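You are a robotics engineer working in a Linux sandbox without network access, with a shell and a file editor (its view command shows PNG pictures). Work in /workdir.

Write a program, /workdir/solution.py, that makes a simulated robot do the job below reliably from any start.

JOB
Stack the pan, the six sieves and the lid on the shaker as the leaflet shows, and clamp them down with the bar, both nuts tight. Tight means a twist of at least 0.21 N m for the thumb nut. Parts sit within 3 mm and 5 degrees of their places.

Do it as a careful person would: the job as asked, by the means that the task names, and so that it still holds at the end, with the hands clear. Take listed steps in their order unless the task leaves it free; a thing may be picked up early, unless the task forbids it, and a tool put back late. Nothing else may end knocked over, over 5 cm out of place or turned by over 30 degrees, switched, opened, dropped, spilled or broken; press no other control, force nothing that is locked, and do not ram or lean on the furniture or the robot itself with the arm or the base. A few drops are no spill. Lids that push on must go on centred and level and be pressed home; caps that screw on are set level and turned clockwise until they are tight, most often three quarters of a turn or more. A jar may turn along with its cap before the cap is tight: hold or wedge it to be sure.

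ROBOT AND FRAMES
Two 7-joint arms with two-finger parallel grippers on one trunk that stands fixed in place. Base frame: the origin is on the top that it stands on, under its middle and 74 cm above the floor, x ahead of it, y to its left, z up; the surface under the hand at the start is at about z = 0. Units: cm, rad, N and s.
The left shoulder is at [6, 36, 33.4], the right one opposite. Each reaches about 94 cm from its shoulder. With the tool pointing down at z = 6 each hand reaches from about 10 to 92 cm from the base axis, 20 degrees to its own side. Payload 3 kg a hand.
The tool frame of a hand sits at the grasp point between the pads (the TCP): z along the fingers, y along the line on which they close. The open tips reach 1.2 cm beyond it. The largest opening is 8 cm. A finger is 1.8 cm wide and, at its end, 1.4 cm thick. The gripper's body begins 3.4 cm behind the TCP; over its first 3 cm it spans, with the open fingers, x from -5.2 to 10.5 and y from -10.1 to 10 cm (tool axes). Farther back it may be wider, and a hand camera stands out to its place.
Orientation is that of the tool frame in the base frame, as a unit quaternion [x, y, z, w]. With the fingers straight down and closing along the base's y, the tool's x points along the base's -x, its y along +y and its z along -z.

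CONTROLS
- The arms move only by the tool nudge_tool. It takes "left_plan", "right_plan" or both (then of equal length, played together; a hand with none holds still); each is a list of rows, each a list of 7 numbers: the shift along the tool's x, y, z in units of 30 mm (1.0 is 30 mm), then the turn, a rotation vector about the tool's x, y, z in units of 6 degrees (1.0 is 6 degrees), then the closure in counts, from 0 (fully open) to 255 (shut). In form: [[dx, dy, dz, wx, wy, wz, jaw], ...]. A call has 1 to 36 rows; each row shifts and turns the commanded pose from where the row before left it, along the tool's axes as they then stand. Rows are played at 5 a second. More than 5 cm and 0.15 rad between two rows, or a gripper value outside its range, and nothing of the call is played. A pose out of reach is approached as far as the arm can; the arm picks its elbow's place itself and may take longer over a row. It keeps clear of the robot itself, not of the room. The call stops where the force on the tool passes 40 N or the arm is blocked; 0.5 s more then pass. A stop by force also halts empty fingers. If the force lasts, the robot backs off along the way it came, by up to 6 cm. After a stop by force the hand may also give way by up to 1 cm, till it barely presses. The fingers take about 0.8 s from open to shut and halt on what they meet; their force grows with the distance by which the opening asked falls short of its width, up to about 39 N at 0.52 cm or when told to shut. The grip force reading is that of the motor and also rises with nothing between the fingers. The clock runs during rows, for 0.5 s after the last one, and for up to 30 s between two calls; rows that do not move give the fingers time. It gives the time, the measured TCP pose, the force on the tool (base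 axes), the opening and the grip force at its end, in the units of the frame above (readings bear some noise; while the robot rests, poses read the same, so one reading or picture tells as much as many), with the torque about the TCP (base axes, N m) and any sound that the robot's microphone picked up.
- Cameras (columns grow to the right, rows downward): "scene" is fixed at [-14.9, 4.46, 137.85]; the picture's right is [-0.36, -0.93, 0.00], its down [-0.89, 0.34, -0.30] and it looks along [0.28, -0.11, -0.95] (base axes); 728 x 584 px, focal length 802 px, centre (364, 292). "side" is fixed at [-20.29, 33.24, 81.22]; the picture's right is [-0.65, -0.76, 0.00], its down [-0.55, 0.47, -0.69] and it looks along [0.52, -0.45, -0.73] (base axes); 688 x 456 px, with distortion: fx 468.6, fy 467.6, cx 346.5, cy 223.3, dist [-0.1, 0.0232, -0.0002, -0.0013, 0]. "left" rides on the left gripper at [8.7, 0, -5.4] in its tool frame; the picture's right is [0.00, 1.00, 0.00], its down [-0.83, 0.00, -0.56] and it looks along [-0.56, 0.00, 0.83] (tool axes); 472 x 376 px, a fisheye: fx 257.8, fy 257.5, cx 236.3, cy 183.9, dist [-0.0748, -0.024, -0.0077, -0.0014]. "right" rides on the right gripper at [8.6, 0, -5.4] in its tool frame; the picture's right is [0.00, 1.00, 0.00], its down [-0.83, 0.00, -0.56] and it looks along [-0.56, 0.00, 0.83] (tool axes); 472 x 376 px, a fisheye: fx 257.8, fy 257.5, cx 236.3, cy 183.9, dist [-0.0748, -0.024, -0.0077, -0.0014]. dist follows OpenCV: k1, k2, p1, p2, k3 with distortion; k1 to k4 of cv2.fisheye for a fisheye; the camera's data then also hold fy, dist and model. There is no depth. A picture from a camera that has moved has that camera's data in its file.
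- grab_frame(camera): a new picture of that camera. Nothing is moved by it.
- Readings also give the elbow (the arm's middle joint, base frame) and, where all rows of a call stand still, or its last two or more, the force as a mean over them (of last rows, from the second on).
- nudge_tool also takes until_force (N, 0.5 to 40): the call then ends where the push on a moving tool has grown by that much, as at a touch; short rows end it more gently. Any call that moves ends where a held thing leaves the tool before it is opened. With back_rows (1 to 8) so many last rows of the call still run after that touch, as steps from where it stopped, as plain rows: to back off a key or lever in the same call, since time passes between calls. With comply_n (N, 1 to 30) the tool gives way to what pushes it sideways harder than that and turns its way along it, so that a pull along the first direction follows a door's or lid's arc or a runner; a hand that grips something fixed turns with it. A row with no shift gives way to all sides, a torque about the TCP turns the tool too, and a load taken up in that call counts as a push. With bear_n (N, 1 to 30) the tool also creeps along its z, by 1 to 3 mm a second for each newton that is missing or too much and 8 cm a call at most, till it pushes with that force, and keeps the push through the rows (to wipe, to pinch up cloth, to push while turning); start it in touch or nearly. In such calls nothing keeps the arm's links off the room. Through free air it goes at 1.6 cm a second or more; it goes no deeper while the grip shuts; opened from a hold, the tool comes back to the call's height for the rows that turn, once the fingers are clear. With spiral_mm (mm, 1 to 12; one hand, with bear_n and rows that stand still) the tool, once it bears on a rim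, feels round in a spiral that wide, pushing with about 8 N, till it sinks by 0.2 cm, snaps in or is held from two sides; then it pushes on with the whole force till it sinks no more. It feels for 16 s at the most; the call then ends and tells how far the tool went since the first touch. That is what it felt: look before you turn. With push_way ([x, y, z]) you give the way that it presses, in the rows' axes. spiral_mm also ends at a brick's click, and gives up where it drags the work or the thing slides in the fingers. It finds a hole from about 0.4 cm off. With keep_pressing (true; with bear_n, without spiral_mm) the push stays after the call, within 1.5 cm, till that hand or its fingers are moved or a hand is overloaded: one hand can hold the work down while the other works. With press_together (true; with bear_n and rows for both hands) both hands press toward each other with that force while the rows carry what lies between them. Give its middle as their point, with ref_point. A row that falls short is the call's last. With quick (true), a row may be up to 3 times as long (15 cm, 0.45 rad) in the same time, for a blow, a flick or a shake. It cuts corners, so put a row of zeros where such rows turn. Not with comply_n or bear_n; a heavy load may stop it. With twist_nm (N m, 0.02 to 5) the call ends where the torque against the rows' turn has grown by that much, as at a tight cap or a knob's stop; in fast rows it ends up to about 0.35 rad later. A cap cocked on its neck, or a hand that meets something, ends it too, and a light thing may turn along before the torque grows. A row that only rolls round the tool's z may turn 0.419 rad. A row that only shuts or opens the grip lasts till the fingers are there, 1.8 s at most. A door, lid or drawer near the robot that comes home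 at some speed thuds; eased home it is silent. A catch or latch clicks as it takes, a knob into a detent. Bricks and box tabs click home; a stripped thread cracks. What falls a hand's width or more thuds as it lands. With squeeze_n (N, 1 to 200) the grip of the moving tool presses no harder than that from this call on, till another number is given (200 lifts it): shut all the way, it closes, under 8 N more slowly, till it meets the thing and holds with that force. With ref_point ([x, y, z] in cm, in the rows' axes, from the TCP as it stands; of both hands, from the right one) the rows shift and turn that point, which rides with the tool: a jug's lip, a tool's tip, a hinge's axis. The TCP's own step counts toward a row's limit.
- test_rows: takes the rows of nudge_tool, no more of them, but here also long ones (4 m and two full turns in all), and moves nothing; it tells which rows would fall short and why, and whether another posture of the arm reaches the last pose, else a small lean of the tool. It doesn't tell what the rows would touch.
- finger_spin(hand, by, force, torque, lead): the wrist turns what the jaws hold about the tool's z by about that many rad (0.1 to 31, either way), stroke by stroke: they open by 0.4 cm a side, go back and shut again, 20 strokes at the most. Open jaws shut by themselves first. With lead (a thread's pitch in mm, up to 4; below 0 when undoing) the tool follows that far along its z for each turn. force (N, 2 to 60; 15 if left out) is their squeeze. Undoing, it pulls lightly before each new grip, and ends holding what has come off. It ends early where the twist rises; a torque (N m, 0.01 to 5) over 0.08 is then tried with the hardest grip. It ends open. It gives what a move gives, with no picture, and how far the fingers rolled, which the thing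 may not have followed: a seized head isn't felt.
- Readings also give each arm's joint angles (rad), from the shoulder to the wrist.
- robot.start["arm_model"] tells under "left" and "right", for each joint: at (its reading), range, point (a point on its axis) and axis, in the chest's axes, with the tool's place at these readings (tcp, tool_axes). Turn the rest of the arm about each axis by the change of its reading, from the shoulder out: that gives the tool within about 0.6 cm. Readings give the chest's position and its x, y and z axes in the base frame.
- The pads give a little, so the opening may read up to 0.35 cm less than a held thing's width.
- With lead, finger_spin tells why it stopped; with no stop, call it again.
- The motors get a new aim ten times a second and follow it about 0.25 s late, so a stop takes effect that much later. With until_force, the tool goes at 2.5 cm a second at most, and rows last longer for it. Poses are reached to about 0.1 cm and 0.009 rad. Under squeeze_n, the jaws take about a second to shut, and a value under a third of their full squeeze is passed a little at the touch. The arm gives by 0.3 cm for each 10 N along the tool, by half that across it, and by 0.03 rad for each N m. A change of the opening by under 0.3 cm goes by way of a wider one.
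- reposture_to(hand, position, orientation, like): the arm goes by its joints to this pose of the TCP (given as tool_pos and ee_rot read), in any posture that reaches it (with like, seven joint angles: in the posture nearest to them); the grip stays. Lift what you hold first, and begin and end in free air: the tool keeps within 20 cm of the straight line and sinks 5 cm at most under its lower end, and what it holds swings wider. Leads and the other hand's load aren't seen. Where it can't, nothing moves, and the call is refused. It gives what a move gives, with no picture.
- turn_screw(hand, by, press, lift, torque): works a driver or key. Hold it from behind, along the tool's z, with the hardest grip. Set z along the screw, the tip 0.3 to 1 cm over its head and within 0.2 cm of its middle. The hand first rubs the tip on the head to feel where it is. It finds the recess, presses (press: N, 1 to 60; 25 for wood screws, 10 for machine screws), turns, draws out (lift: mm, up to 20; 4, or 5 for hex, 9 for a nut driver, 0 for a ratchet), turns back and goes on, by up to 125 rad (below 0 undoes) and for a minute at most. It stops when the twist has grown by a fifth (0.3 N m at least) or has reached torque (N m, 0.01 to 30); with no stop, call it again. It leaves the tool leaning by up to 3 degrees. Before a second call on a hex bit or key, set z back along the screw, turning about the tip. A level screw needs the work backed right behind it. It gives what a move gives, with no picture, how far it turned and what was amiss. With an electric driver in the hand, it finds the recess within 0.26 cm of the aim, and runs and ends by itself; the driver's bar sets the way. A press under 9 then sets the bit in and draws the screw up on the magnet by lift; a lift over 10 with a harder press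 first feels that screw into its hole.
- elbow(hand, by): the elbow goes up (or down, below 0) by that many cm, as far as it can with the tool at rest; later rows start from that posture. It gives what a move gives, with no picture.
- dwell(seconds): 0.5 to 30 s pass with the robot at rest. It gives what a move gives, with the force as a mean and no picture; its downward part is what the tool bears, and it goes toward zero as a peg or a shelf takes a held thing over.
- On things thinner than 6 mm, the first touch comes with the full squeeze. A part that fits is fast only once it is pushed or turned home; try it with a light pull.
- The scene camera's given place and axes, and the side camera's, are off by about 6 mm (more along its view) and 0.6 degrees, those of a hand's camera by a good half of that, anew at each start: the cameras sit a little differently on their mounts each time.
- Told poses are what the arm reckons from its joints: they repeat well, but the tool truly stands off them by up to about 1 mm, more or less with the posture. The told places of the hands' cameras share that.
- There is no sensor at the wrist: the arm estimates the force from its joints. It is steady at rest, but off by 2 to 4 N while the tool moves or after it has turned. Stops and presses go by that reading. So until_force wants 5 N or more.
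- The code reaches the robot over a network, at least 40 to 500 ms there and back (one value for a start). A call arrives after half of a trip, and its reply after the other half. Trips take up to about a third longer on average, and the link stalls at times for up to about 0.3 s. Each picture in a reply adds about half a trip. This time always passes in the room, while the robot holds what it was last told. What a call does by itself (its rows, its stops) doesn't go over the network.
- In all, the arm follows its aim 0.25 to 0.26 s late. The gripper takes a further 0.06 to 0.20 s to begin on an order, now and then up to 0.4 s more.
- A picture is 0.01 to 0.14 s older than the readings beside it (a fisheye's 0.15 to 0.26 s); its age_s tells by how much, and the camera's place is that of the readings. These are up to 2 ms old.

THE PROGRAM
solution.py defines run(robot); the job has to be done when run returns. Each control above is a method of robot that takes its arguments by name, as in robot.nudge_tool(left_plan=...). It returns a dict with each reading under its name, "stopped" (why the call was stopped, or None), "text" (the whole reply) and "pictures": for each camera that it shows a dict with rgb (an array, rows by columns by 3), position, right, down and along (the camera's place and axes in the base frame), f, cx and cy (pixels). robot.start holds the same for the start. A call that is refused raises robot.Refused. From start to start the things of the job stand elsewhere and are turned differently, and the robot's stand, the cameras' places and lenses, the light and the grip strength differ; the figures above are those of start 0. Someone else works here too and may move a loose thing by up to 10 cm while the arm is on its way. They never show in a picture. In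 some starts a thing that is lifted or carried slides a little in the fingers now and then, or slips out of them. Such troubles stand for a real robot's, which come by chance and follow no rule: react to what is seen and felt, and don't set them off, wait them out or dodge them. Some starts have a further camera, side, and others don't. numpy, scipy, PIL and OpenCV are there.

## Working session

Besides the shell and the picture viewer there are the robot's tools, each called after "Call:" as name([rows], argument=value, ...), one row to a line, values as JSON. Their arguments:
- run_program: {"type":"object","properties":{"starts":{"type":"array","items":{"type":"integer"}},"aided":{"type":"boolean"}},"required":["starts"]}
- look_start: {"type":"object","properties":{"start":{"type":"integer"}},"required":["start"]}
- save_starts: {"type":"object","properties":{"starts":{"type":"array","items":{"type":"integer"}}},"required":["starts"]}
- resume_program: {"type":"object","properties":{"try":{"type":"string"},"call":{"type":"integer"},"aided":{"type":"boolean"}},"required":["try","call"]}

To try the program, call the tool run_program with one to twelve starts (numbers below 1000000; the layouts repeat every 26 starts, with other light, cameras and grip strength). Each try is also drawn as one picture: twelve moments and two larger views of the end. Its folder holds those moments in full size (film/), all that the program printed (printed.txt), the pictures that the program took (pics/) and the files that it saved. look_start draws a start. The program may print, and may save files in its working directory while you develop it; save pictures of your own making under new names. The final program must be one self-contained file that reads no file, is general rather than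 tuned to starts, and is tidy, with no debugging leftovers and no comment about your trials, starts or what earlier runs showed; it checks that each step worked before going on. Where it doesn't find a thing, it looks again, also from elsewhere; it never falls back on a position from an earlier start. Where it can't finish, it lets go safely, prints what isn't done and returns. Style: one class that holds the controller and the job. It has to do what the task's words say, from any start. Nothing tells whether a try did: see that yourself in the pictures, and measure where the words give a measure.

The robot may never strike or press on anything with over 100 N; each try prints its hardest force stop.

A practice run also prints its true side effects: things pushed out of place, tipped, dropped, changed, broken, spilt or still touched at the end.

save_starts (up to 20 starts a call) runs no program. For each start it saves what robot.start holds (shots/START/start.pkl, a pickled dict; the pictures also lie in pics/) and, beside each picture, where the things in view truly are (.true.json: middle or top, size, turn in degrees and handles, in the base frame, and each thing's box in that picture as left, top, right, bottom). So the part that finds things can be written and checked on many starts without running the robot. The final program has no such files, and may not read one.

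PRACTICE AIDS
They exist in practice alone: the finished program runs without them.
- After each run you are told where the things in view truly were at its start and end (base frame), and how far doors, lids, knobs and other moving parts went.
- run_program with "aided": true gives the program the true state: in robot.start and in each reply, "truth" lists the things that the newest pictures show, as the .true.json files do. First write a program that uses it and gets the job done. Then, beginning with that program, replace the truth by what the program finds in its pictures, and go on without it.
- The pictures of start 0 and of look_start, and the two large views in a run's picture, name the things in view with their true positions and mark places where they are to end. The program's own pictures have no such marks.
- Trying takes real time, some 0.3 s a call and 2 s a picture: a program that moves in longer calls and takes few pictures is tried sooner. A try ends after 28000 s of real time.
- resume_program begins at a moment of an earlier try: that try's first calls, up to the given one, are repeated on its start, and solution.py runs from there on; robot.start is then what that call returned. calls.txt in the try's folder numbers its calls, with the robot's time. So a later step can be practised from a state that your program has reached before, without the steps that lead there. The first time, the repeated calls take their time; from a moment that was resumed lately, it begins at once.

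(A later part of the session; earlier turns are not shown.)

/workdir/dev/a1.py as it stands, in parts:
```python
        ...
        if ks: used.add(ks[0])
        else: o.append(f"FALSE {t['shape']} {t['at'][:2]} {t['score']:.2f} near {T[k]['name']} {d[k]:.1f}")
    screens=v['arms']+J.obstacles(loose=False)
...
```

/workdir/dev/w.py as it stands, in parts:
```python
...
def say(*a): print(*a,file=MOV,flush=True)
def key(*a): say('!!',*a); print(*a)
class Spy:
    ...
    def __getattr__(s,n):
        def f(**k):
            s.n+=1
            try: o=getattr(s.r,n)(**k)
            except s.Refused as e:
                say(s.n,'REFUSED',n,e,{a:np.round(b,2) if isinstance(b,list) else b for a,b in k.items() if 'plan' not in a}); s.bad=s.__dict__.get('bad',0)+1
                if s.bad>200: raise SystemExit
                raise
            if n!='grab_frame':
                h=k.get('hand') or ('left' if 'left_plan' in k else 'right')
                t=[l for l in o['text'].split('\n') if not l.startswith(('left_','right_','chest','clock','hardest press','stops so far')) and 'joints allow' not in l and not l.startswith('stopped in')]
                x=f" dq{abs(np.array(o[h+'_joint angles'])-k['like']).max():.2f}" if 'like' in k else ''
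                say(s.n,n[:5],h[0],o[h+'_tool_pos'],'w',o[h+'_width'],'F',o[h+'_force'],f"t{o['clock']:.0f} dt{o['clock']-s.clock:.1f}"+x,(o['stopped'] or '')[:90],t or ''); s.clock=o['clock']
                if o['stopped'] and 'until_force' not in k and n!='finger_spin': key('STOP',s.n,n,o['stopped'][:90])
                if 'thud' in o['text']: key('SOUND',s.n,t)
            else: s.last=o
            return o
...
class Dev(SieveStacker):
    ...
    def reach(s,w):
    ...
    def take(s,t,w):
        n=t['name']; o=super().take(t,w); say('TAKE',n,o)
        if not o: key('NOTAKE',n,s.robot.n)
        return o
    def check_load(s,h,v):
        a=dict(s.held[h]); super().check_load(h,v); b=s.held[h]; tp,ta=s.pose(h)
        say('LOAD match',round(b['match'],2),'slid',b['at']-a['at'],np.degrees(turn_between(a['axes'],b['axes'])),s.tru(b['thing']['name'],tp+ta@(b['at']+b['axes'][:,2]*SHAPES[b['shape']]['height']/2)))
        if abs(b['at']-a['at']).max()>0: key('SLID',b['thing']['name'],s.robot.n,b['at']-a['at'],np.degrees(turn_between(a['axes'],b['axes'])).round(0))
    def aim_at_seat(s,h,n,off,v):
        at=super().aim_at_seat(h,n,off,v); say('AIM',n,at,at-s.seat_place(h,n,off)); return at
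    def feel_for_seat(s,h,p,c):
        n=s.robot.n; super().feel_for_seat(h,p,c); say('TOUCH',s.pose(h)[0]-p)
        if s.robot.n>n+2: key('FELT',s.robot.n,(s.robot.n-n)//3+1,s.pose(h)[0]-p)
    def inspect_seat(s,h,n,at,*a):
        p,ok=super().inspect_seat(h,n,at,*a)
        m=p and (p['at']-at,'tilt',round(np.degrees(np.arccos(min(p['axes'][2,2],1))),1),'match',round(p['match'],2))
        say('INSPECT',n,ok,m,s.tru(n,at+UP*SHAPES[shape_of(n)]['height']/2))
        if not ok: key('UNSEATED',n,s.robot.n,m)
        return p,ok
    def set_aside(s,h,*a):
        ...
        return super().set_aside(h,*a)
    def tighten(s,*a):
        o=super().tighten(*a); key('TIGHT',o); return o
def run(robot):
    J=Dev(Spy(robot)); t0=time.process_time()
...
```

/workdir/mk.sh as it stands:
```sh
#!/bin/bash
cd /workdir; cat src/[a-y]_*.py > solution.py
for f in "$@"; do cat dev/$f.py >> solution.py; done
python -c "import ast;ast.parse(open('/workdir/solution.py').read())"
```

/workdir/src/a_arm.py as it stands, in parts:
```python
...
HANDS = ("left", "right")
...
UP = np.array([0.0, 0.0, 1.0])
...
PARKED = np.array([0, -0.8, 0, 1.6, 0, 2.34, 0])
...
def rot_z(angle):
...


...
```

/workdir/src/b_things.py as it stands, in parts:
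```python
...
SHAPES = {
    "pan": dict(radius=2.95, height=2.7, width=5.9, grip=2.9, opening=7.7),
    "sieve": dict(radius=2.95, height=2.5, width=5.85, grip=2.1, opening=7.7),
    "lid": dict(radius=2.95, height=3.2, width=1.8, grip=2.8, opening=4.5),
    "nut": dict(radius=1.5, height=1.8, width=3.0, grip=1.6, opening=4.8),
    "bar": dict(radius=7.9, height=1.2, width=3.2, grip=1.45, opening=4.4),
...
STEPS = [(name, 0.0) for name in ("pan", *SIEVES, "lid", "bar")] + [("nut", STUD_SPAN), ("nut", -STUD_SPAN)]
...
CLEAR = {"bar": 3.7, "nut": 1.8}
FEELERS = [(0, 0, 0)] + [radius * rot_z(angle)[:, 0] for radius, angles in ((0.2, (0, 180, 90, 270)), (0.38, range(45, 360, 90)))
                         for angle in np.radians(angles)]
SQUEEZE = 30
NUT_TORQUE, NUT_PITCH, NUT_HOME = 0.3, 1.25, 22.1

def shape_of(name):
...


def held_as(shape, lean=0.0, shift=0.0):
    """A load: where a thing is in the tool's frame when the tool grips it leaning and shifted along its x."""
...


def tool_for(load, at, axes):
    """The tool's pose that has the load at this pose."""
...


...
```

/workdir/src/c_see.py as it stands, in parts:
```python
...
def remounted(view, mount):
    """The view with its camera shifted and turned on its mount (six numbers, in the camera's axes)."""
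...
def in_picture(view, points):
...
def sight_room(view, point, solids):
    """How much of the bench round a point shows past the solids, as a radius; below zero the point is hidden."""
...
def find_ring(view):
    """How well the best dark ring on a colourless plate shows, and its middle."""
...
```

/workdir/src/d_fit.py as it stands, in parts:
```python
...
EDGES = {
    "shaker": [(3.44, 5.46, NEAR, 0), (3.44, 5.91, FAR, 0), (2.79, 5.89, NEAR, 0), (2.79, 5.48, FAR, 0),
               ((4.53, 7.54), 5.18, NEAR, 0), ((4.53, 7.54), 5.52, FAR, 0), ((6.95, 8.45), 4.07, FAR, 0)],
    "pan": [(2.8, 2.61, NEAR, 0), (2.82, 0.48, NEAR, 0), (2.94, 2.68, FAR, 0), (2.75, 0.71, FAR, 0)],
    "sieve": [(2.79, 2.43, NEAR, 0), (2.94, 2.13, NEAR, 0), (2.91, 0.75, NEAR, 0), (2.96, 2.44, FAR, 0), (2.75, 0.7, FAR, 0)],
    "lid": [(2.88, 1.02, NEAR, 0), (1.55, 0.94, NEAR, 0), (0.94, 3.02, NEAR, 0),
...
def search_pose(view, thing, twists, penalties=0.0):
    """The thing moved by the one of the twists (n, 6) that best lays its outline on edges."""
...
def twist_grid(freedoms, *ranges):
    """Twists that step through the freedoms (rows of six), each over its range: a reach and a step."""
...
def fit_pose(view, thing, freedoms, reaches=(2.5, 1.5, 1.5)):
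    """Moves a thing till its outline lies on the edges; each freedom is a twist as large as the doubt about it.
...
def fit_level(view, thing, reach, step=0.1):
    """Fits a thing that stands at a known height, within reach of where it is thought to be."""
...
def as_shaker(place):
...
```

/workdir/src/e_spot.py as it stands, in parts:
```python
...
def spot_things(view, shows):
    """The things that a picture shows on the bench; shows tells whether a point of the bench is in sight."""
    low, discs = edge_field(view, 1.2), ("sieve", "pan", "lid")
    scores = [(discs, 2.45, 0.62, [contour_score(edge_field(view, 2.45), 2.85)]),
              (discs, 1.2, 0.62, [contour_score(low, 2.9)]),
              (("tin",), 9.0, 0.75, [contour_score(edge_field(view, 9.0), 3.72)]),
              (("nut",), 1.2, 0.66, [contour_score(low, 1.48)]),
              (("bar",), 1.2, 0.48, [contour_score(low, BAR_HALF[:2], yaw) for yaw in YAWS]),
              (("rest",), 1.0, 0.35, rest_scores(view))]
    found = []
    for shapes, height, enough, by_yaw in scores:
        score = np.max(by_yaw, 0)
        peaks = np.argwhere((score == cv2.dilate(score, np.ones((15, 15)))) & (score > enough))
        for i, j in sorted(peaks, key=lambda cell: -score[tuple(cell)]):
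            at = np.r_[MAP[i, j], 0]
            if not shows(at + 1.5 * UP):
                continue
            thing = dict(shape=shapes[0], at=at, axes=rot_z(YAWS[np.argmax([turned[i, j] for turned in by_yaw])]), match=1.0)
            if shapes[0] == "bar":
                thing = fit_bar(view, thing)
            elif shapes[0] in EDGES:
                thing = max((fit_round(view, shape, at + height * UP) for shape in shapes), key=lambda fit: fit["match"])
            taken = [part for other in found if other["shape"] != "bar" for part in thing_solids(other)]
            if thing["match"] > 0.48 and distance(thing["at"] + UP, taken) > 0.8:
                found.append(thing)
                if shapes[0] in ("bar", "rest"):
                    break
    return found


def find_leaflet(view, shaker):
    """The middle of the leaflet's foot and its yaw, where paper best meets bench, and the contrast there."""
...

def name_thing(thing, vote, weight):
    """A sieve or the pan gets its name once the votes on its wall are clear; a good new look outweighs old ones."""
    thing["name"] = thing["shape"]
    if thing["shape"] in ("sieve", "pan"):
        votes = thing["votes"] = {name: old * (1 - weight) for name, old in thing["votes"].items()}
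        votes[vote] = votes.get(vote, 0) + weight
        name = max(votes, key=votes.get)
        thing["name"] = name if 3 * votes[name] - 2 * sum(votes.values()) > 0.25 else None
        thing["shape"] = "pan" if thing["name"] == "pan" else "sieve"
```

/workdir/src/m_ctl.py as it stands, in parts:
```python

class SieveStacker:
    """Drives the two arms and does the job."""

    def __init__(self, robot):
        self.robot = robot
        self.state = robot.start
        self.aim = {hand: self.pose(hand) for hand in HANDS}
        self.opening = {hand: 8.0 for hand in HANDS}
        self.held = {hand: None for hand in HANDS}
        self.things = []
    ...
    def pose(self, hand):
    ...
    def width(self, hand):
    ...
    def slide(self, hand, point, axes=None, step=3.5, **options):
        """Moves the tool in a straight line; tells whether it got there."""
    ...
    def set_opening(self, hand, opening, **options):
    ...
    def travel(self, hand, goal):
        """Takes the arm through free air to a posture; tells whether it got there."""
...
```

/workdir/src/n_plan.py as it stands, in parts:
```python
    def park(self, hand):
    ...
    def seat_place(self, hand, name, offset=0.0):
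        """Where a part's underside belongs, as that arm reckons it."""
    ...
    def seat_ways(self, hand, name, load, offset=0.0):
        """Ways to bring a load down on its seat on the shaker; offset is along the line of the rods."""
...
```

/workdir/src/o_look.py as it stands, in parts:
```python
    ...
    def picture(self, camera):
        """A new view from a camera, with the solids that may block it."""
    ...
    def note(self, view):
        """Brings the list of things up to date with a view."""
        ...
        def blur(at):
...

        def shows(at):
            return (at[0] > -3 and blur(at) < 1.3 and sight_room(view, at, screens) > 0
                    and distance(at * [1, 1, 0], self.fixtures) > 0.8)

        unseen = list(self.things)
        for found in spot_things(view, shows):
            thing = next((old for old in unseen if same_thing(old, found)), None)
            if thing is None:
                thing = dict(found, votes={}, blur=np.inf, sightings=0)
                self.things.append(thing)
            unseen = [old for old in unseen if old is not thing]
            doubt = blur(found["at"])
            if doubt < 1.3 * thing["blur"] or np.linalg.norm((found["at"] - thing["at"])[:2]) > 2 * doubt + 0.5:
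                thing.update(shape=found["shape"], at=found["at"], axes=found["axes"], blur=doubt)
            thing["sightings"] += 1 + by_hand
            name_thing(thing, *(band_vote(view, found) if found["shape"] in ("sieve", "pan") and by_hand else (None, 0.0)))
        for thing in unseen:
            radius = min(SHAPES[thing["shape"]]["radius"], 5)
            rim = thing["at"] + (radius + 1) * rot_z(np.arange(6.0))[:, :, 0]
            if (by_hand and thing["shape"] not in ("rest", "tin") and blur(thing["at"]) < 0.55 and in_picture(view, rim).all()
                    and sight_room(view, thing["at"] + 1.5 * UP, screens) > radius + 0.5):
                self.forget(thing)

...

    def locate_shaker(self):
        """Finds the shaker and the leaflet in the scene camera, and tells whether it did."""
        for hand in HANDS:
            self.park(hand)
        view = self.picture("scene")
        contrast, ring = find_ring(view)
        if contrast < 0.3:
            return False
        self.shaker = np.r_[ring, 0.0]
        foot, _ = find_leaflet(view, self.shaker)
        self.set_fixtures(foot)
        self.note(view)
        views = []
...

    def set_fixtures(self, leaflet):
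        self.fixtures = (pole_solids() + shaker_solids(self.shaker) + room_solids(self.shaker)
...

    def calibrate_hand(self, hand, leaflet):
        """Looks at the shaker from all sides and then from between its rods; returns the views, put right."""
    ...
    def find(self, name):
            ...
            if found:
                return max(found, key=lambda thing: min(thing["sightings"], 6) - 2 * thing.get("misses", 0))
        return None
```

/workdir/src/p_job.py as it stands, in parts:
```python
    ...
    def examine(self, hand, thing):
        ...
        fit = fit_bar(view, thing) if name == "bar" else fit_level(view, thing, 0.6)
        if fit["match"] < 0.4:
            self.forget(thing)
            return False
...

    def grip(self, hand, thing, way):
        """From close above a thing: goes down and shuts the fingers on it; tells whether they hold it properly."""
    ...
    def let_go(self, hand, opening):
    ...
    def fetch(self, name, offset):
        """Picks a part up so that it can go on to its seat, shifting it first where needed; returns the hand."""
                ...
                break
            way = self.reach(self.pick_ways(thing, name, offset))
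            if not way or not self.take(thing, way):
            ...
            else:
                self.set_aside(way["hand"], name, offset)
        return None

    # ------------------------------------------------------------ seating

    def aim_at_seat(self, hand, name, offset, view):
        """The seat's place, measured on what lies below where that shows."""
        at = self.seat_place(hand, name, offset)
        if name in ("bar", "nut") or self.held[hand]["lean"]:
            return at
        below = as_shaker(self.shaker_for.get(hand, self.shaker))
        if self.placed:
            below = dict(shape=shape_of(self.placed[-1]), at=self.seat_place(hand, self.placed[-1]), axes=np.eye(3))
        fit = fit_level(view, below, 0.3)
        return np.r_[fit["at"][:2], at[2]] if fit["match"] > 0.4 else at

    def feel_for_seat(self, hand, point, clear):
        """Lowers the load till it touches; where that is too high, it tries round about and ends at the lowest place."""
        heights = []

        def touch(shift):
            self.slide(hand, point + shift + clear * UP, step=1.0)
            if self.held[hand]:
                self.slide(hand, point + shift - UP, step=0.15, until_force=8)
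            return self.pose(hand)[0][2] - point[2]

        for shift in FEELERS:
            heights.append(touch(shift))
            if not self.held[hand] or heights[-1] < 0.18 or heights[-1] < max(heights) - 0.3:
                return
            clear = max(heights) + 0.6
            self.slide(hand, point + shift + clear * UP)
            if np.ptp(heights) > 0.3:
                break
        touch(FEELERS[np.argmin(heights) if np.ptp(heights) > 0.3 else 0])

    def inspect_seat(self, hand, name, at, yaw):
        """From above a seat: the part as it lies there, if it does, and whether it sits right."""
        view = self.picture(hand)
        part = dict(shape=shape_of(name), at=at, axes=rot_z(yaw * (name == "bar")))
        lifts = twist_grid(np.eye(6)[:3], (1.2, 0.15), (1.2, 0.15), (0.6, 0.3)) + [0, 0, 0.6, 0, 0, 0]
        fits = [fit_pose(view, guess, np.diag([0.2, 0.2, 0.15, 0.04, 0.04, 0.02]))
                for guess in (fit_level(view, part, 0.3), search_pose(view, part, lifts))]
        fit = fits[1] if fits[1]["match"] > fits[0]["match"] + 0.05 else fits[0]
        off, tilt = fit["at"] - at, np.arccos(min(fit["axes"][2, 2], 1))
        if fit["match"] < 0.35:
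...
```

```bash
cd /workdir; python - <<'EOF'
p='src/e_spot.py'; s=open(p).read()
s=s.replace('(discs, 2.45, 0.62,','(discs, 2.45, 0.52,').replace('(discs, 1.2, 0.62,','(discs, 1.2, 0.54,').replace('(("nut",), 1.2, 0.66,','(("nut",), 1.2, 0.62,')
s=s.replace('''if thing["match"] > 0.48 and distance''','''if score[i, j] + thing["match"] > enough + 0.6 and distance''')
open(p,'w').write(s)

p='src/o_look.py'; s=open(p).read()
s=s.replace('''                thing.update(shape=found["shape"], at=found["at"], axes=found["axes"], blur=doubt)
''','''                thing.update(shape=found["shape"], at=found["at"], axes=same_way(found["axes"], thing["axes"]), blur=doubt)
''')
s=s.replace('''            if (by_hand and thing["shape"] not in ("rest", "tin") and blur(thing["at"]) < 0.55 and in_picture(view, rim).all()
                    and sight_room(view, thing["at"] + 1.5 * UP, screens) > radius + 0.5):
''','''            if (by_hand and thing["shape"] in EDGES and blur(thing["at"]) < 0.55 and in_picture(view, rim).all()
                    and sight_room(view, thing["at"] + 1.5 * UP, screens) > radius + 0.5
                    and fit_level(view, thing, 0.45, 0.15)["match"] < 0.5):
''')
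open(p,'w').write(s)

p='src/e_spot.py'; s=open(p).read()
s=s.replace('''def name_thing(''','''def same_way(axes, old):
    """The axes of a thing whose ends look alike, pointing the way that they did before."""
    return axes if axes[:, 0] @ old[:, 0] > 0 else axes @ rot_z(np.pi)


def name_thing(''')
open(p,'w').write(s)

p='src/b_things.py'; s=open(p).read()
s=s.replace('''NUT_TORQUE, NUT_PITCH, NUT_HOME = 0.3, 1.25, 22.1''','''# A nut's pitch (mm), the least turn that runs it down, the height at which it is home, and the twist (N m) that is tight.
NUT_PITCH, NUT_RUN, NUT_HOME, TIGHT = 1.25, 25.0, 22.1, 0.21''')
open(p,'w').write(s)

p='src/m_ctl.py'; s=open(p).read()
s=s.replace('''
class SieveStacker:''','''
class Stuck(Exception):
    """The job can't go on."""


class SieveStacker:''')
open(p,'w').write(s)

p='src/p_job.py'; s=open(p).read()
s=s.replace('if fit["match"] < 0.4:\n            self.forget','if fit["match"] < 0.3:\n            self.forget')
a=s.index('    def aim_at_seat'); 
s=s[:a]+'''    def aim_at_seat(self, hand, name, offset, view):
        """The seat's place: between the shaker's axis and the middle of what lies below, where that shows."""
        at = self.seat_place(hand, name, offset)
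        if name in ("bar", "nut") or self.held[hand]["lean"]:
            return at
        below = as_shaker(self.shaker_for.get(hand, self.shaker))
        if self.placed:
            below = dict(shape=shape_of(self.placed[-1]), at=self.seat_place(hand, self.placed[-1]), axes=np.eye(3))
        fit = fit_level(view, below, 0.3)
        return at + (fit["match"] > 0.4) * (fit["at"] - at) * [0.6, 0.6, 0]

    def feel_for_seat(self, hand, point, clear):
        """Lowers the load till it touches, and where that is too high, round about; tells whether it sank home."""
        heights = []

        def touch(shift):
            self.slide(hand, point + shift + clear * UP, step=1.0)
            if self.held[hand]:
                self.slide(hand, point + shift - UP, step=0.15, until_force=8)
            return self.pose(hand)[0][2] - point[2]

        for shift in FEELERS:
            heights.append(touch(shift))
            if not self.held[hand]:
                return False
            if heights[-1] < max(0.16, max(heights) - 0.3):
                return True
            clear = max(heights) + 0.6
            self.slide(hand, point + shift + clear * UP)
            if np.ptp(heights) > 0.3:
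                break
        touch(FEELERS[np.argmin(heights) if np.ptp(heights) > 0.3 else 0])
        return False

    def inspect_seat(self, hand, name, at, yaw):
        """From above a seat: the part as it lies there, or None, and how far off it is; up to 1 is good."""
        view = self.picture(hand)
        part = dict(shape=shape_of(name), at=at, axes=rot_z(yaw * (name == "bar")))
        lifts = twist_grid(np.eye(6)[:3], (1.2, 0.15), (1.2, 0.15), (0.6, 0.3)) + [0, 0, 0.6, 0, 0, 0]
        fits = [fit_pose(view, guess, np.diag([0.2, 0.2, 0.15, 0.04, 0.04, 0.02]))
                for guess in (fit_level(view, part, 0.3), search_pose(view, part, lifts))]
        fit = fits[1] if fits[1]["match"] > fits[0]["match"] + 0.05 else fits[0]
        if fit["match"] < 0.3:
            return None, np.inf
        off, tilt = fit["at"] - at, np.arccos(min(fit["axes"][2, 2], 1))
        return fit, max(np.hypot(*off[:2]) / 0.35, off[2] / 0.25, tilt / 0.055)

    def seat(self, hand, name, offset):
        """Takes the load to the shaker and seats it; tells whether it sits right, or else is to be fetched anew."""
        load = self.held[hand]
        way = self.reach(self.seat_ways(hand, name, load, offset))
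        if not way:
            return False
        top, over, clear = self.aim[hand], way["point"] + min(7, way["back"][2]) * UP, CLEAR.get(name, 1.3)
        for attempt in range(4):
            at, sank, fast = self.seat_place(hand, name, offset), False, False
            self.slide(hand, over)
            if self.held[hand]:
                view = self.picture(hand)
                self.check_load(hand, view)
                at = self.aim_at_seat(hand, name, offset, view)
                point, axes = tool_for(self.held[hand], at, rot_z(way["yaw"]))
                self.slide(hand, point + clear * UP, axes)
                sank = self.feel_for_seat(hand, point, clear)
            if name == "nut" and self.held[hand]:
                fast = self.screw_down(hand, *tool_for(held_as(name), at * [1, 1, 0] + NUT_HOME * UP, rot_z(way["yaw"])))
            self.let_go(hand, SHAPES[load["shape"]]["width"] + 1.2)
            self.slide(hand, self.aim[hand][0] * [1, 1, 0] + over * UP, step=1.5)
            self.slide(hand, over, way["axes"])
            part, fault = self.inspect_seat(hand, name, at, way["yaw"])
            seated = fast if name == "nut" else fault < (1.7 if sank else 1.0)
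            if seated or part is None:
                self.slide(hand, *top)
                return seated
            again = dict(way, load=held_as(load["shape"], load["lean"], load["shift"]), roll=0, spin=way["yaw"])
            if attempt == 3 or not self.grip(hand, dict(load["thing"], at=part["at"], axes=np.eye(3)), again):
                break
            self.slide(hand, self.aim[hand][0] + (clear + 0.5) * UP, step=0.3, until_force=15)
            if self.state["stopped"] and self.held[hand]:
                self.let_go(hand, SHAPES[load["shape"]]["width"] + 1.2)
                break
        self.slide(hand, self.aim[hand][0] * [1, 1, 0] + over * UP)
        self.slide(hand, *top)
        raise Stuck(f"the {name} lies askew on the shaker")

    # ------------------------------------------------------------ the nuts

    def spin(self, hand, by, **options):
        self.state = self.robot.finger_spin(hand=hand, by=by, force=15, lead=np.sign(by) * NUT_PITCH, **options)
        self.aim[hand], self.opening[hand], self.held[hand] = self.pose(hand), self.width(hand), None
        return abs(self.state["fingers rolled"])

    def screw_down(self, hand, point, axes):
        """Runs a nut down to where the tool is at this pose, and tightens it; one that jams early is turned back off."""
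        turned = 0.0
        while turned < 3 * NUT_RUN:
            turned += max(self.spin(hand, 20, torque=0.3), 1.0)
            if "rose to the torque" in (self.state["stopped"] or ""):
                break
        if turned < NUT_RUN:
            self.spin(hand, -turned - 4)
            return False
        self.slide(hand, self.aim[hand][0] * [1, 1, 0] + point * UP, axes)
        twists = [0.0]
        while len(twists) < 9 and min(twists[-2:]) < 1.25 * TIGHT:
            twists.append(self.wring(hand))
        if min(twists[-2:]) < TIGHT and turned < 3 * NUT_RUN:
            raise Stuck(f"a nut holds only {twists[-1]:.2f} N m")
        return min(twists[-2:]) >= TIGHT

    def wring(self, hand):
        """Turns a nut with the hardest grip till the pads ride over its facets; returns the twist that it withstood."""
        point, axes = self.aim[hand]
        self.set_opening(hand, 0, squeeze_n=200)
        twists = []
        for angle in np.radians(np.arange(3, 46, 3)):
            self.slide(hand, point, axes @ rot_z(angle))
            twists.append(self.state[hand + "_moment"][2])
        self.set_opening(hand, SHAPES["nut"]["width"] + 1.2)
        self.slide(hand, point, axes)
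        return np.convolve(twists, np.ones(3) / 3, "valid").max()

    # ------------------------------------------------------------ the job

    def install(self, name, offset):
        for _ in range(6):
            hand = self.fetch(name, offset)
            if self.seat(hand, name, offset):
                self.placed.append(name)
                return
            self.set_aside(hand, name, offset)
        raise Stuck(f"the {name} could not be brought to its seat")

    def run(self):
        try:
            self.locate_shaker()
            for name, offset in STEPS:
                self.install(name, offset)
            print("The stack is built and clamped.")
        except (Stuck, self.robot.Refused) as trouble:
            print(f"Stopped: {trouble}. Not done: {', '.join(name for name, _ in STEPS[len(self.placed):])}.")
        for hand in HANDS:
            self.set_aside(hand)
            self.park(hand)


def run(robot):
    SieveStacker(robot).run()
'''
s=s.replace('''            if thing is None:
                break
            way = self.reach(self.pick_ways''','''            way = self.reach(self.pick_ways''')
s=s.replace('''                self.set_aside(way["hand"], name, offset)
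        return None
''','''                self.set_aside(way["hand"], name, offset)
        raise Stuck(f"the {name} could not be picked up")
''')
open(p,'w').write(s)

p='src/o_look.py'; s=open(p).read()
s=s.replace('''- 2 * thing.get("misses", 0))
        return None
''','''- 2 * thing.get("misses", 0))
        raise Stuck(f"the {name} was not found within reach")
''')
a=s.index('    def locate_shaker'); b=s.index('    def set_fixtures')
s=s[:a]+'''    def ring_views(self):
        """Views that may show the shaker: the scene camera's, then those of the hands as they sweep the bench from on high."""
        for hand in HANDS:
            self.park(hand)
        yield self.picture("scene")
        for swing, hand in product((0.0, 0.5, -0.5), HANDS):
            if self.travel(hand, PARKED + swing * np.eye(7)[0]):
                yield self.picture(hand)
            self.park(hand)

    def locate_shaker(self):
        """Finds the shaker and the leaflet, measures the shaker with both hands, and notes what lies about."""
        for view in self.ring_views():
            contrast, ring = find_ring(view)
            if contrast < 0.3:
                continue
            self.shaker, self.things = np.r_[ring, 0.0], []
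            foot, _ = find_leaflet(view, self.shaker)
            self.set_fixtures(foot)
            self.note(view)
            views = [seen for hand in HANDS for seen in self.calibrate_hand(hand, foot)]
            if self.shaker_for:
                break
        else:
            raise Stuck("the shaker was not found")
        shift, self.things = np.r_[self.shaker[:2] - ring, 0], []
        self.set_fixtures(foot + shift)
        if view["model"] != "fisheye":
            self.mounts["scene"][:3] = shift @ view["axes"]
            self.note(remounted(view, self.mounts["scene"]))
        for view in views:
            self.note(view)

'''+s[b:]
open(p,'w').write(s)

p='dev/w.py'; s=open(p).read()
s=s.replace("n=s.robot.n; super().feel_for_seat(h,p,c); say('TOUCH',s.pose(h)[0]-p)","n=s.robot.n; o=super().feel_for_seat(h,p,c); say('TOUCH',o,s.pose(h)[0]-p)")
s=s.replace("(s.robot.n-n)//3+1,s.pose(h)[0]-p)\n","(s.robot.n-n)//3+1,o,s.pose(h)[0]-p)\n        return o\n")
s=s.replace("say('INSPECT',n,ok,","say('INSPECT',n,round(ok,2),").replace("if not ok: key('UNSEATED'","if ok>1 and n!='nut': key('UNSEATED'")
s=s.replace("""    def tighten(s,*a):
        o=super().tighten(*a); key('TIGHT',o); return o
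""","""    def wring(s,*a):
        o=super().wring(*a); s.tw=getattr(s,'tw',[])+[round(float(o),2)]; say('WRING',o); return o
    def screw_down(s,*a):
        s.tw=[]; s.sp=[]; o=super().screw_down(*a); key('NUT',o,s.sp,s.tw); return o
    def spin(s,*a,**k):
        o=super().spin(*a,**k); s.sp.append(round(o)); return o
""")
s=s.replace("if not o: key('NOTAKE',n,s.robot.n)","if not o: print('NOTAKE',n,s.robot.n,end='; '); say('!! NOTAKE',n)")
s=s.replace("if abs(b['at']-a['at']).max()>0: key('SLID'","if abs(b['at']-a['at']).max()>0.25: key('SLID'")
s=s.replace("if o['stopped'] and 'until_force' not in k and n!='finger_spin': key('STOP',s.n,n,o['stopped'][:90])","if o['stopped'] and 'until_force' not in k and n!='finger_spin': key('DROP' if 'left the tool' in o['stopped'] else 'STOP '+o['stopped'][:90],s.n,n[:5],o[h+'_tool_pos'])")
s=s.replace("if 'thud' in o['text']:","if any(w in o['text'] for w in('thud','crack','click')):")
open(p,'w').write(s)
EOF
./mk.sh w; cd dev; python -c "import lib"; sed -i "s/{t\['score'\]:.2f}/{t['match']:.2f}/" a1.py; python a1.py 0 2 3 5 6 7 8 13 15 19 20 21 22 23 25 31 | cut -c1-200
```

```text
0 12 0.9 1.5 ['miss tin room -1.9']
2 11 0.7 1.5 ['miss pan room 0.1', 'miss tin room -1.9']
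3 12 0.9 1.7 []
5 12 0.7 1.5 []
6 11 0.7 1.3 ['miss bar room 4.1']
7 12 0.7 1.6 ['FALSE tin [ 62.5  -38.75] 1.00 near lid 21.7']
8 12 0.8 1.7 ['FALSE tin [ 62. -37.] 1.00 near tin 3.4', 'miss tin room 2.8']
13 12 0.8 1.8 []
15 11 0.7 1.6 ['FALSE rest [43.25 69.5 ] 1.00 near bar 9.2', 'miss tin room 5.2']
19 11 0.8 1.8 ['miss yellow room 1.7', 'miss tin room -3.5']
20 11 0.8 1.6 ['FALSE tin [ 65.   -39.25] 1.00 near nut 33.1', 'miss rest room 10.2']
21 9 0.7 1.3 ['miss blue room -4.8', 'miss bar room -5.3']
22 10 0.8 1.6 ['FALSE rest [39.5  59.75] 1.00 near bar 8.6', 'miss red room 0.8']
23 11 0.7 1.7 ['miss rest room 10.5']
25 11 0.7 1.6 ['FALSE rest [32.25 31.25] 1.00 near bar 11.2']
31 11 0.7 1.5 ['miss nut room 1.0']
```

Call:
run_program(starts=[0,15,22,21,25,14,7,8], aided=true)

```text
start 0: the program ran to its end; ended at 981 s after 422 calls; force stops 0; side effects: none; picture: runs/024_start0/film.png
truly, at the start (base frame, cm): catch pan middle [32.6, -46.8, 1.4], turned -172.0 degrees; purple sieve middle [17.5, -12.7, 1.3], turned -68.0 degrees; blue sieve middle [20.3, 15.0, 1.3], turned -123.0 degrees; green sieve middle [21.5, -46.0, 1.3], turned -158.0 degrees; yellow sieve middle [45.4, -12.8, 1.3], turned 29.0 degrees; orange sieve middle [32.2, 19.5, 1.3], turned -123.0 degrees; red sieve middle [27.7, -27.1, 1.3], turned -140.0 degrees; sieve lid middle [45.6, -23.9, 1.6], turned 29.0 degrees; clamp bar middle [39.6, 6.9, 0.6], turned -14.0 degrees; thumb nut middle [17.4, -30.1, 0.9], turned 142.0 degrees; thumb nut middle [57.3, -34.3, 0.9], turned 40.0 degrees; leaflet middle [61.9, -7.8, 13.3], turned -91.0 degrees; bar rest middle [43.0, 15.0, 0.7], turned -90.0 degrees
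truly, at the end (base frame, cm): catch pan middle [31.0, -8.5, 6.8], turned -88.0 degrees; purple sieve middle [31.0, -8.5, 8.9], turned -107.0 degrees; blue sieve middle [31.0, -8.5, 10.9], turned -129.0 degrees; green sieve middle [30.9, -8.5, 12.9], turned -143.0 degrees; yellow sieve middle [31.0, -8.5, 14.9], turned 53.0 degrees; orange sieve middle [31.0, -8.5, 16.9], turned 156.0 degrees; red sieve middle [31.0, -8.6, 18.9], turned -149.0 degrees; sieve lid middle [31.0, -8.6, 21.1], turned -24.0 degrees; clamp bar middle [31.0, -8.5, 21.5], turned 90.0 degrees; thumb nut middle [31.0, -14.7, 23.0], turned 108.0 degrees; thumb nut middle [31.0, -2.3, 23.0], turned 149.0 degrees
ASIDE bar 218
ASIDE nut 259
ASIDE nut 280
NUT True [18, 16, 5] [0.44, 0.39]
FELT 375 4 True [-0.04  0.11  0.03]
NUT True [19, 16, 2] [0.51, 0.62]
The stack is built and clamped.
clock 981 calls 422 pics 66 cpu 87

start 15: the program ran to its end; ended at 1133 s after 525 calls; force stops 0; side effects: none; picture: runs/024_start15/film.png
truly, at the start (base frame, cm): catch pan middle [37.8, 15.9, 1.4], turned 64.0 degrees; purple sieve middle [15.1, 48.6, 1.3], turned 119.0 degrees; blue sieve middle [11.6, 73.2, 1.3], turned -28.0 degrees; green sieve middle [55.5, 16.7, 1.3], turned 116.0 degrees; yellow sieve middle [37.0, 80.6, 1.3], turned 127.0 degrees; orange sieve middle [20.5, 59.7, 1.3], turned -154.0 degrees; red sieve middle [26.4, 33.9, 1.3], turned -126.0 degrees; sieve lid middle [15.3, 16.0, 1.6], turned -82.0 degrees; clamp bar middle [34.7, 66.0, 0.6], turned 116.0 degrees; thumb nut middle [44.7, 44.3, 0.9], turned 27.0 degrees; thumb nut middle [42.3, 32.8, 0.9], turned -131.0 degrees; iron powder tin middle [65.0, 1.5, 4.5], turned -96.0 degrees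; bronze powder tin middle [66.0, -9.0, 4.5], turned -81.0 degrees
truly, at the end (base frame, cm): catch pan middle [30.9, 46.5, 6.8], turned 94.0 degrees; purple sieve middle [30.9, 46.5, 8.9], turned 96.0 degrees; blue sieve middle [31.0, 46.5, 10.9], turned -88.0 degrees; green sieve middle [31.0, 46.5, 12.9], turned -154.0 degrees; yellow sieve middle [31.1, 46.4, 14.9], turned -73.0 degrees; orange sieve middle [31.1, 46.5, 16.9], turned 91.0 degrees; red sieve middle [31.0, 46.5, 18.9], turned -103.0 degrees; sieve lid middle [31.0, 46.5, 21.2], turned -35.0 degrees; clamp bar middle [31.0, 46.6, 21.5], turned 90.0 degrees; thumb nut middle [31.0, 40.3, 23.0], turned -7.0 degrees; thumb nut middle [31.0, 52.7, 23.0], turned -94.0 degrees
ASIDE purple 57
ASIDE yellow 141
DROP 179 nudge [20.63, 59.76, 9.25]
The sieve slipped out of the left hand.
NOTAKE orange 179; NOTAKE orange 207; ASIDE red 257
DROP 273 nudge [32.81, 6.14, 9.15]
The sieve slipped out of the left hand.
NOTAKE red 274; FELT 365 4 True [ 0.08  0.18 -0.19]
DROP 399 nudge [32.35, 50.76, 24.24]
DROP 417 nudge [32.3, 50.72, 24.28]
DROP 418 nudge [32.3, 50.73, 24.28]
DROP 435 nudge [32.29, 50.69, 24.31]
NUT True [20, 16, 2] [0.01, 0.26, 0.35, 0.31]
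ASIDE nut 456
SLID nut 475 [ 0.03 -0.    0.69] [0. 2. 0.]
NUT True [20, 16, 8] [0.55, 0.58]
The stack is built and clamped.
clock 1133 calls 525 pics 94 cpu 129

start 22: the program ran to its end; ended at 1231 s after 573 calls; force stops 0; side effects: none; picture: runs/024_start22/film.png
truly, at the start (base frame, cm): catch pan middle [31.0, 13.0, 1.4], turned -7.0 degrees; purple sieve middle [34.8, 46.4, 1.3], turned -31.0 degrees; blue sieve middle [10.4, 62.3, 1.3], turned 179.0 degrees; green sieve middle [15.6, 21.7, 1.3], turned 66.0 degrees; yellow sieve middle [18.7, 61.7, 1.3], turned -81.0 degrees; orange sieve middle [11.4, 48.6, 1.3], turned -134.0 degrees; red sieve middle [46.0, 4.3, 1.3], turned 17.0 degrees; sieve lid middle [25.9, 1.1, 1.6], turned 144.0 degrees; clamp bar middle [44.7, 66.6, 1.5], turned 46.0 degrees; thumb nut middle [39.1, 33.2, 0.9], turned -77.0 degrees; thumb nut middle [36.8, 26.2, 0.9], turned -52.0 degrees; leaflet middle [56.9, 31.5, 13.3], turned -90.0 degrees
truly, at the end (base frame, cm): catch pan middle [26.0, 31.6, 6.8], turned -101.0 degrees; purple sieve middle [26.0, 31.6, 8.9], turned -60.0 degrees; blue sieve middle [26.0, 31.6, 10.9], turned -72.0 degrees; green sieve middle [26.0, 31.5, 12.9], turned 4.0 degrees; yellow sieve middle [26.1, 31.5, 14.9], turned -126.0 degrees; orange sieve middle [26.1, 31.4, 16.9], turned -96.0 degrees; red sieve middle [26.1, 31.4, 18.9], turned 70.0 degrees; sieve lid middle [26.1, 31.5, 21.2], turned 153.0 degrees; clamp bar middle [25.9, 31.5, 21.5], turned -90.0 degrees; thumb nut middle [26.0, 25.3, 23.0], turned 178.0 degrees; thumb nut middle [26.0, 37.7, 23.0], turned -173.0 degrees
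ASIDE pan 39
ASIDE blue 98
ASIDE green 138
ASIDE orange 197
FELT 252 4 False [ 0.23 -0.05  0.55]
ASIDE bar 290
ASIDE nut 331
SLID nut 333 [0.05 0.   0.33] [0. 2. 0.]
NUT True [17, 16, 5] [0.44, 0.46]
NUT True [17, 16, 5] [0.25, 0.2, 0.25, 0.21, 0.28, 0.19, 0.36, 0.23]
The stack is built and clamped.
clock 1230 calls 573 pics 73 cpu 96

start 21: the program ran to its end; ended at 1099 s after 443 calls; force stops 0; side effects: none; picture: runs/024_start21/film.png
truly, at the start (base frame, cm): catch pan middle [15.6, 22.0, 1.4], turned 100.0 degrees; purple sieve middle [36.9, 43.3, 1.3], turned -175.0 degrees; blue sieve middle [11.4, 58.0, 1.3], turned 20.0 degrees; green sieve middle [30.7, 9.3, 1.3], turned -110.0 degrees; yellow sieve middle [46.4, 36.5, 1.3], turned -93.0 degrees; orange sieve middle [24.5, 42.1, 1.3], turned -38.0 degrees; red sieve middle [46.4, 15.8, 1.3], turned -42.0 degrees; sieve lid middle [32.0, -8.1, 1.6], turned -34.0 degrees; clamp bar middle [43.1, 55.9, 1.8], turned 125.0 degrees; thumb nut middle [32.9, 1.9, 0.9], turned 165.0 degrees; thumb nut middle [46.9, 0.5, 0.9], turned 143.0 degrees; leaflet middle [62.4, 27.2, 13.3], turned -91.0 degrees
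truly, at the end (base frame, cm): catch pan middle [31.0, 26.5, 6.8], turned 4.0 degrees; purple sieve middle [31.0, 26.5, 8.9], turned 19.0 degrees; blue sieve middle [31.0, 26.5, 10.9], turned -55.0 degrees; green sieve middle [30.9, 26.5, 12.9], turned -131.0 degrees; yellow sieve middle [30.9, 26.5, 14.9], turned -26.0 degrees; orange sieve middle [30.9, 26.5, 16.9], turned 86.0 degrees; red sieve middle [30.9, 26.5, 18.9], turned -3.0 degrees; sieve lid middle [31.0, 26.5, 21.2], turned 4.0 degrees; clamp bar middle [31.0, 26.5, 21.5], turned -90.0 degrees; thumb nut middle [31.0, 20.3, 23.0], turned 124.0 degrees; thumb nut middle [31.0, 32.7, 23.0], turned 112.0 degrees
ASIDE purple 67
ASIDE yellow 153
NOTAKE orange 187; ASIDE orange 211
NOTAKE lid 270; NOTAKE lid 272; FELT 314 2 True [ 0.14  0.   -0.08]
NUT True [17, 16, 8] [0.33, 0.27]
NUT True [16, 16, 10] [0.41, 0.37]
The stack is built and clamped.
clock 1098 calls 443 pics 77 cpu 102

start 25: the program ran to its end; ended at 1102 s after 460 calls; force stops 0; side effects: none; picture: runs/024_start25/film.png
truly, at the start (base frame, cm): catch pan middle [21.0, -12.7, 1.4], turned -78.0 degrees; purple sieve middle [39.2, -0.9, 1.3], turned 169.0 degrees; blue sieve middle [10.8, 15.2, 1.3], turned 160.0 degrees; green sieve middle [13.4, -25.1, 1.3], turned -16.0 degrees; yellow sieve middle [21.7, 19.7, 1.3], turned -51.0 degrees; orange sieve middle [11.8, -1.5, 1.3], turned -146.0 degrees; red sieve middle [40.3, -37.0, 1.3], turned 143.0 degrees; sieve lid middle [36.1, -10.3, 1.6], turned 51.0 degrees; clamp bar middle [28.3, 41.7, 1.4], turned -88.0 degrees; thumb nut middle [21.4, -32.9, 0.9], turned -103.0 degrees; thumb nut middle [22.3, -20.2, 0.9], turned -125.0 degrees;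 leaflet middle [56.5, 3.3, 13.3], turned -90.0 degrees
truly, at the end (base frame, cm): catch pan middle [26.0, 1.5, 6.8], turned -62.0 degrees; purple sieve middle [25.9, 1.5, 8.9], turned 145.0 degrees; blue sieve middle [25.9, 1.4, 10.9], turned 127.0 degrees; green sieve middle [25.9, 1.3, 12.9], turned -115.0 degrees; yellow sieve middle [26.0, 1.3, 14.9], turned -60.0 degrees; orange sieve middle [25.9, 1.3, 16.9], turned 10.0 degrees; red sieve middle [25.9, 1.3, 18.9], turned -92.0 degrees; sieve lid middle [25.9, 1.4, 21.2], turned -2.0 degrees; clamp bar middle [26.0, 1.4, 21.5], turned -91.0 degrees; thumb nut middle [26.0, -4.7, 23.0], turned -148.0 degrees; thumb nut middle [26.0, 7.7, 23.0], turned -41.0 degrees
NOTAKE green 111; NOTAKE green 119; ASIDE green 129
ASIDE orange 190
SLID lid 253 [0.09 0.   0.29] [0. 0. 0.]
FELT 328 10 False [0.06 0.   0.98]
NUT True [20, 16, 10] [0.51, 0.5]
ASIDE nut 383
FELT 414 4 True [-0.03  0.13  0.03]
NUT True [17, 16, 7] [0.52, 0.48]
The stack is built and clamped.
clock 1102 calls 460 pics 70 cpu 92

start 14: the program ran to its end; ended at 1016 s after 425 calls; force stops 0; side effects: none; picture: runs/024_start14/film.png
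truly, at the start (base frame, cm): catch pan middle [12.7, -21.6, 1.4], turned -123.0 degrees; purple sieve middle [15.6, 26.9, 1.3], turned -165.0 degrees; blue sieve middle [25.3, 34.0, 1.3], turned -69.0 degrees; green sieve middle [11.6, -3.8, 1.3], turned 10.0 degrees; yellow sieve middle [12.1, 9.9, 1.3], turned -94.0 degrees; orange sieve middle [42.1, 14.4, 1.3], turned -130.0 degrees; red sieve middle [40.5, -5.6, 1.3], turned 96.0 degrees; sieve lid middle [31.4, -13.0, 1.6], turned -138.0 degrees; clamp bar middle [34.5, 44.2, 0.6], turned 164.0 degrees; thumb nut middle [50.4, -13.1, 0.9], turned 127.0 degrees; thumb nut middle [55.9, -11.6, 0.9], turned 96.0 degrees; leaflet middle [59.8, 15.4, 13.3], turned -87.0 degrees; bar rest middle [43.0, 30.0, 0.7], turned -90.0 degrees; iron powder tin middle [65.0, -38.5, 4.5], turned -96.0 degrees
truly, at the end (base frame, cm): catch pan middle [31.0, 6.4, 6.8], turned -45.0 degrees; purple sieve middle [31.0, 6.4, 8.9], turned -80.0 degrees; blue sieve middle [30.9, 6.4, 10.9], turned -78.0 degrees; green sieve middle [30.9, 6.4, 12.9], turned 106.0 degrees; yellow sieve middle [31.0, 6.4, 14.9], turned -178.0 degrees; orange sieve middle [31.1, 6.4, 16.9], turned -106.0 degrees; red sieve middle [31.0, 6.4, 18.9], turned 131.0 degrees; sieve lid middle [31.0, 6.5, 21.2], turned -174.0 degrees; clamp bar middle [31.1, 6.4, 21.5], turned 90.0 degrees; thumb nut middle [31.0, 12.7, 23.0], turned 64.0 degrees; thumb nut middle [31.0, 0.3, 23.0], turned -119.0 degrees
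ASIDE pan 46
FELT 75 3 True [-0.18  0.08  0.11]
UNSEATED pan 79 (array([-0.1 ,  0.23,  0.26]), 'tilt', np.float64(0.7), 'match', 0.63)
ASIDE purple 91
ASIDE green 150
NUT True [20, 16, 3] [0.71, 0.55]
ASIDE nut 357
NUT True [19, 16, 7] [0.48, 0.5]
The stack is built and clamped.
clock 1016 calls 425 pics 69 cpu 91

start 7: the program ran to its end; ended at 950 s after 364 calls; force stops 0; side effects: none; picture: runs/024_start7/film.png
truly, at the start (base frame, cm): catch pan middle [17.3, -26.7, 1.4], turned -8.0 degrees; purple sieve middle [3.9, 16.9, 1.3], turned 28.0 degrees; blue sieve middle [45.6, 20.6, 1.3], turned 163.0 degrees; green sieve middle [15.4, 0.7, 1.3], turned 30.0 degrees; yellow sieve middle [29.3, 23.6, 1.3], turned 23.0 degrees; orange sieve middle [17.2, 12.5, 1.3], turned 7.0 degrees; red sieve middle [23.3, -10.7, 1.3], turned 53.0 degrees; sieve lid middle [49.9, -21.1, 1.6], turned 88.0 degrees; clamp bar middle [45.5, 36.0, 1.8], turned 81.0 degrees; thumb nut middle [36.4, -8.7, 0.9], turned 19.0 degrees; thumb nut middle [39.8, -16.6, 0.9], turned 70.0 degrees; leaflet middle [61.9, 6.5, 13.3], turned -90.0 degrees
truly, at the end (base frame, cm): catch pan middle [31.0, 6.6, 6.8], turned 117.0 degrees; purple sieve middle [31.1, 6.6, 8.9], turned -37.0 degrees; blue sieve middle [31.1, 6.5, 10.9], turned -113.0 degrees; green sieve middle [31.1, 6.5, 12.9], turned -66.0 degrees; yellow sieve middle [31.1, 6.5, 14.9], turned 18.0 degrees; orange sieve middle [31.1, 6.5, 16.9], turned 46.0 degrees; red sieve middle [31.1, 6.5, 18.9], turned 63.0 degrees; sieve lid middle [31.0, 6.4, 21.2], turned -160.0 degrees; clamp bar middle [31.0, 6.4, 21.5], turned -90.0 degrees; thumb nut middle [31.0, 12.7, 23.0], turned -38.0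 degrees; thumb nut middle [31.0, 0.3, 23.0], turned 41.0 degrees
ASIDE pan 44
SLID pan 46 [-0.31 -0.    0.1 ] [-0.  0. -0.]
UNSEATED pan 71 (array([-0.12,  0.22,  0.26]), 'tilt', np.float64(0.9), 'match', 0.56)
NUT True [17, 16, 7] [0.86, 0.68]
NUT True [17, 16, 5] [0.42, 0.46]
The stack is built and clamped.
clock 950 calls 364 pics 60 cpu 76

start 8: the program ran to its end; ended at 1116 s after 576 calls; force stops 0; side effects: none; picture: runs/024_start8/film.png
truly, at the start (base frame, cm): catch pan middle [25.5, -31.7, 1.4], turned 167.0 degrees; purple sieve middle [20.7, -2.9, 1.3], turned -10.0 degrees; blue sieve middle [19.8, 13.3, 1.3], turned 79.0 degrees; green sieve middle [19.8, -19.6, 1.3], turned -156.0 degrees; yellow sieve middle [48.3, 37.0, 1.3], turned 142.0 degrees; orange sieve middle [43.7, 4.9, 1.3], turned -9.0 degrees; red sieve middle [45.4, -12.7, 1.3], turned 80.0 degrees; sieve lid middle [44.9, -25.6, 1.6], turned -170.0 degrees; clamp bar middle [35.0, 27.4, 1.5], turned 142.0 degrees; thumb nut middle [41.7, -2.7, 0.9], turned -90.0 degrees; thumb nut middle [34.7, -13.1, 0.9], turned -140.0 degrees; leaflet middle [60.8, 7.0, 13.3], turned -90.0 degrees; iron powder tin middle [65.0, -38.5, 4.5], turned -96.0 degrees
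truly, at the end (base frame, cm): catch pan middle [31.0, 6.4, 6.8], turned -130.0 degrees; purple sieve middle [31.0, 6.4, 8.9], turned -64.0 degrees; blue sieve middle [30.9, 6.5, 10.9], turned 133.0 degrees; green sieve middle [30.8, 6.5, 12.9], turned -89.0 degrees; yellow sieve middle [30.8, 6.5, 14.9], turned 118.0 degrees; orange sieve middle [30.8, 6.6, 16.9], turned -92.0 degrees; red sieve middle [30.9, 6.6, 18.9], turned 11.0 degrees; sieve lid middle [31.0, 6.6, 21.2], turned -134.0 degrees; clamp bar middle [31.0, 6.6, 21.5], turned 90.0 degrees; thumb nut middle [31.0, 0.3, 23.0], turned -128.0 degrees; thumb nut middle [31.0, 12.7, 23.0], turned -115.0 degrees
UNSEATED pan 55 (array([-0.23,  0.3 ,  0.43]), 'tilt', np.float64(0.7), 'match', 0.58)
SLID pan 61 [0.01 0.   0.33] [-0.  0.  0.]
FELT 73 4 True [-0.08  0.19  0.11]
ASIDE orange 171
SLID lid 232 [0.35 0.   0.08] [-0.  3.  0.]
FELT 267 5 False [ 0.04 -0.05 -0.2 ]
NUT True [18, 16, 8] [0.25, 0.22, 0.25, 0.22, 0.26, 0.29]
NUT True [19, 16, 11, 1] [0.23, 0.24, 0.32, 0.23, 0.18, 0.19, 0.29, 0.3]
The stack is built and clamped.
clock 1116 calls 576 pics 62 cpu 78
```

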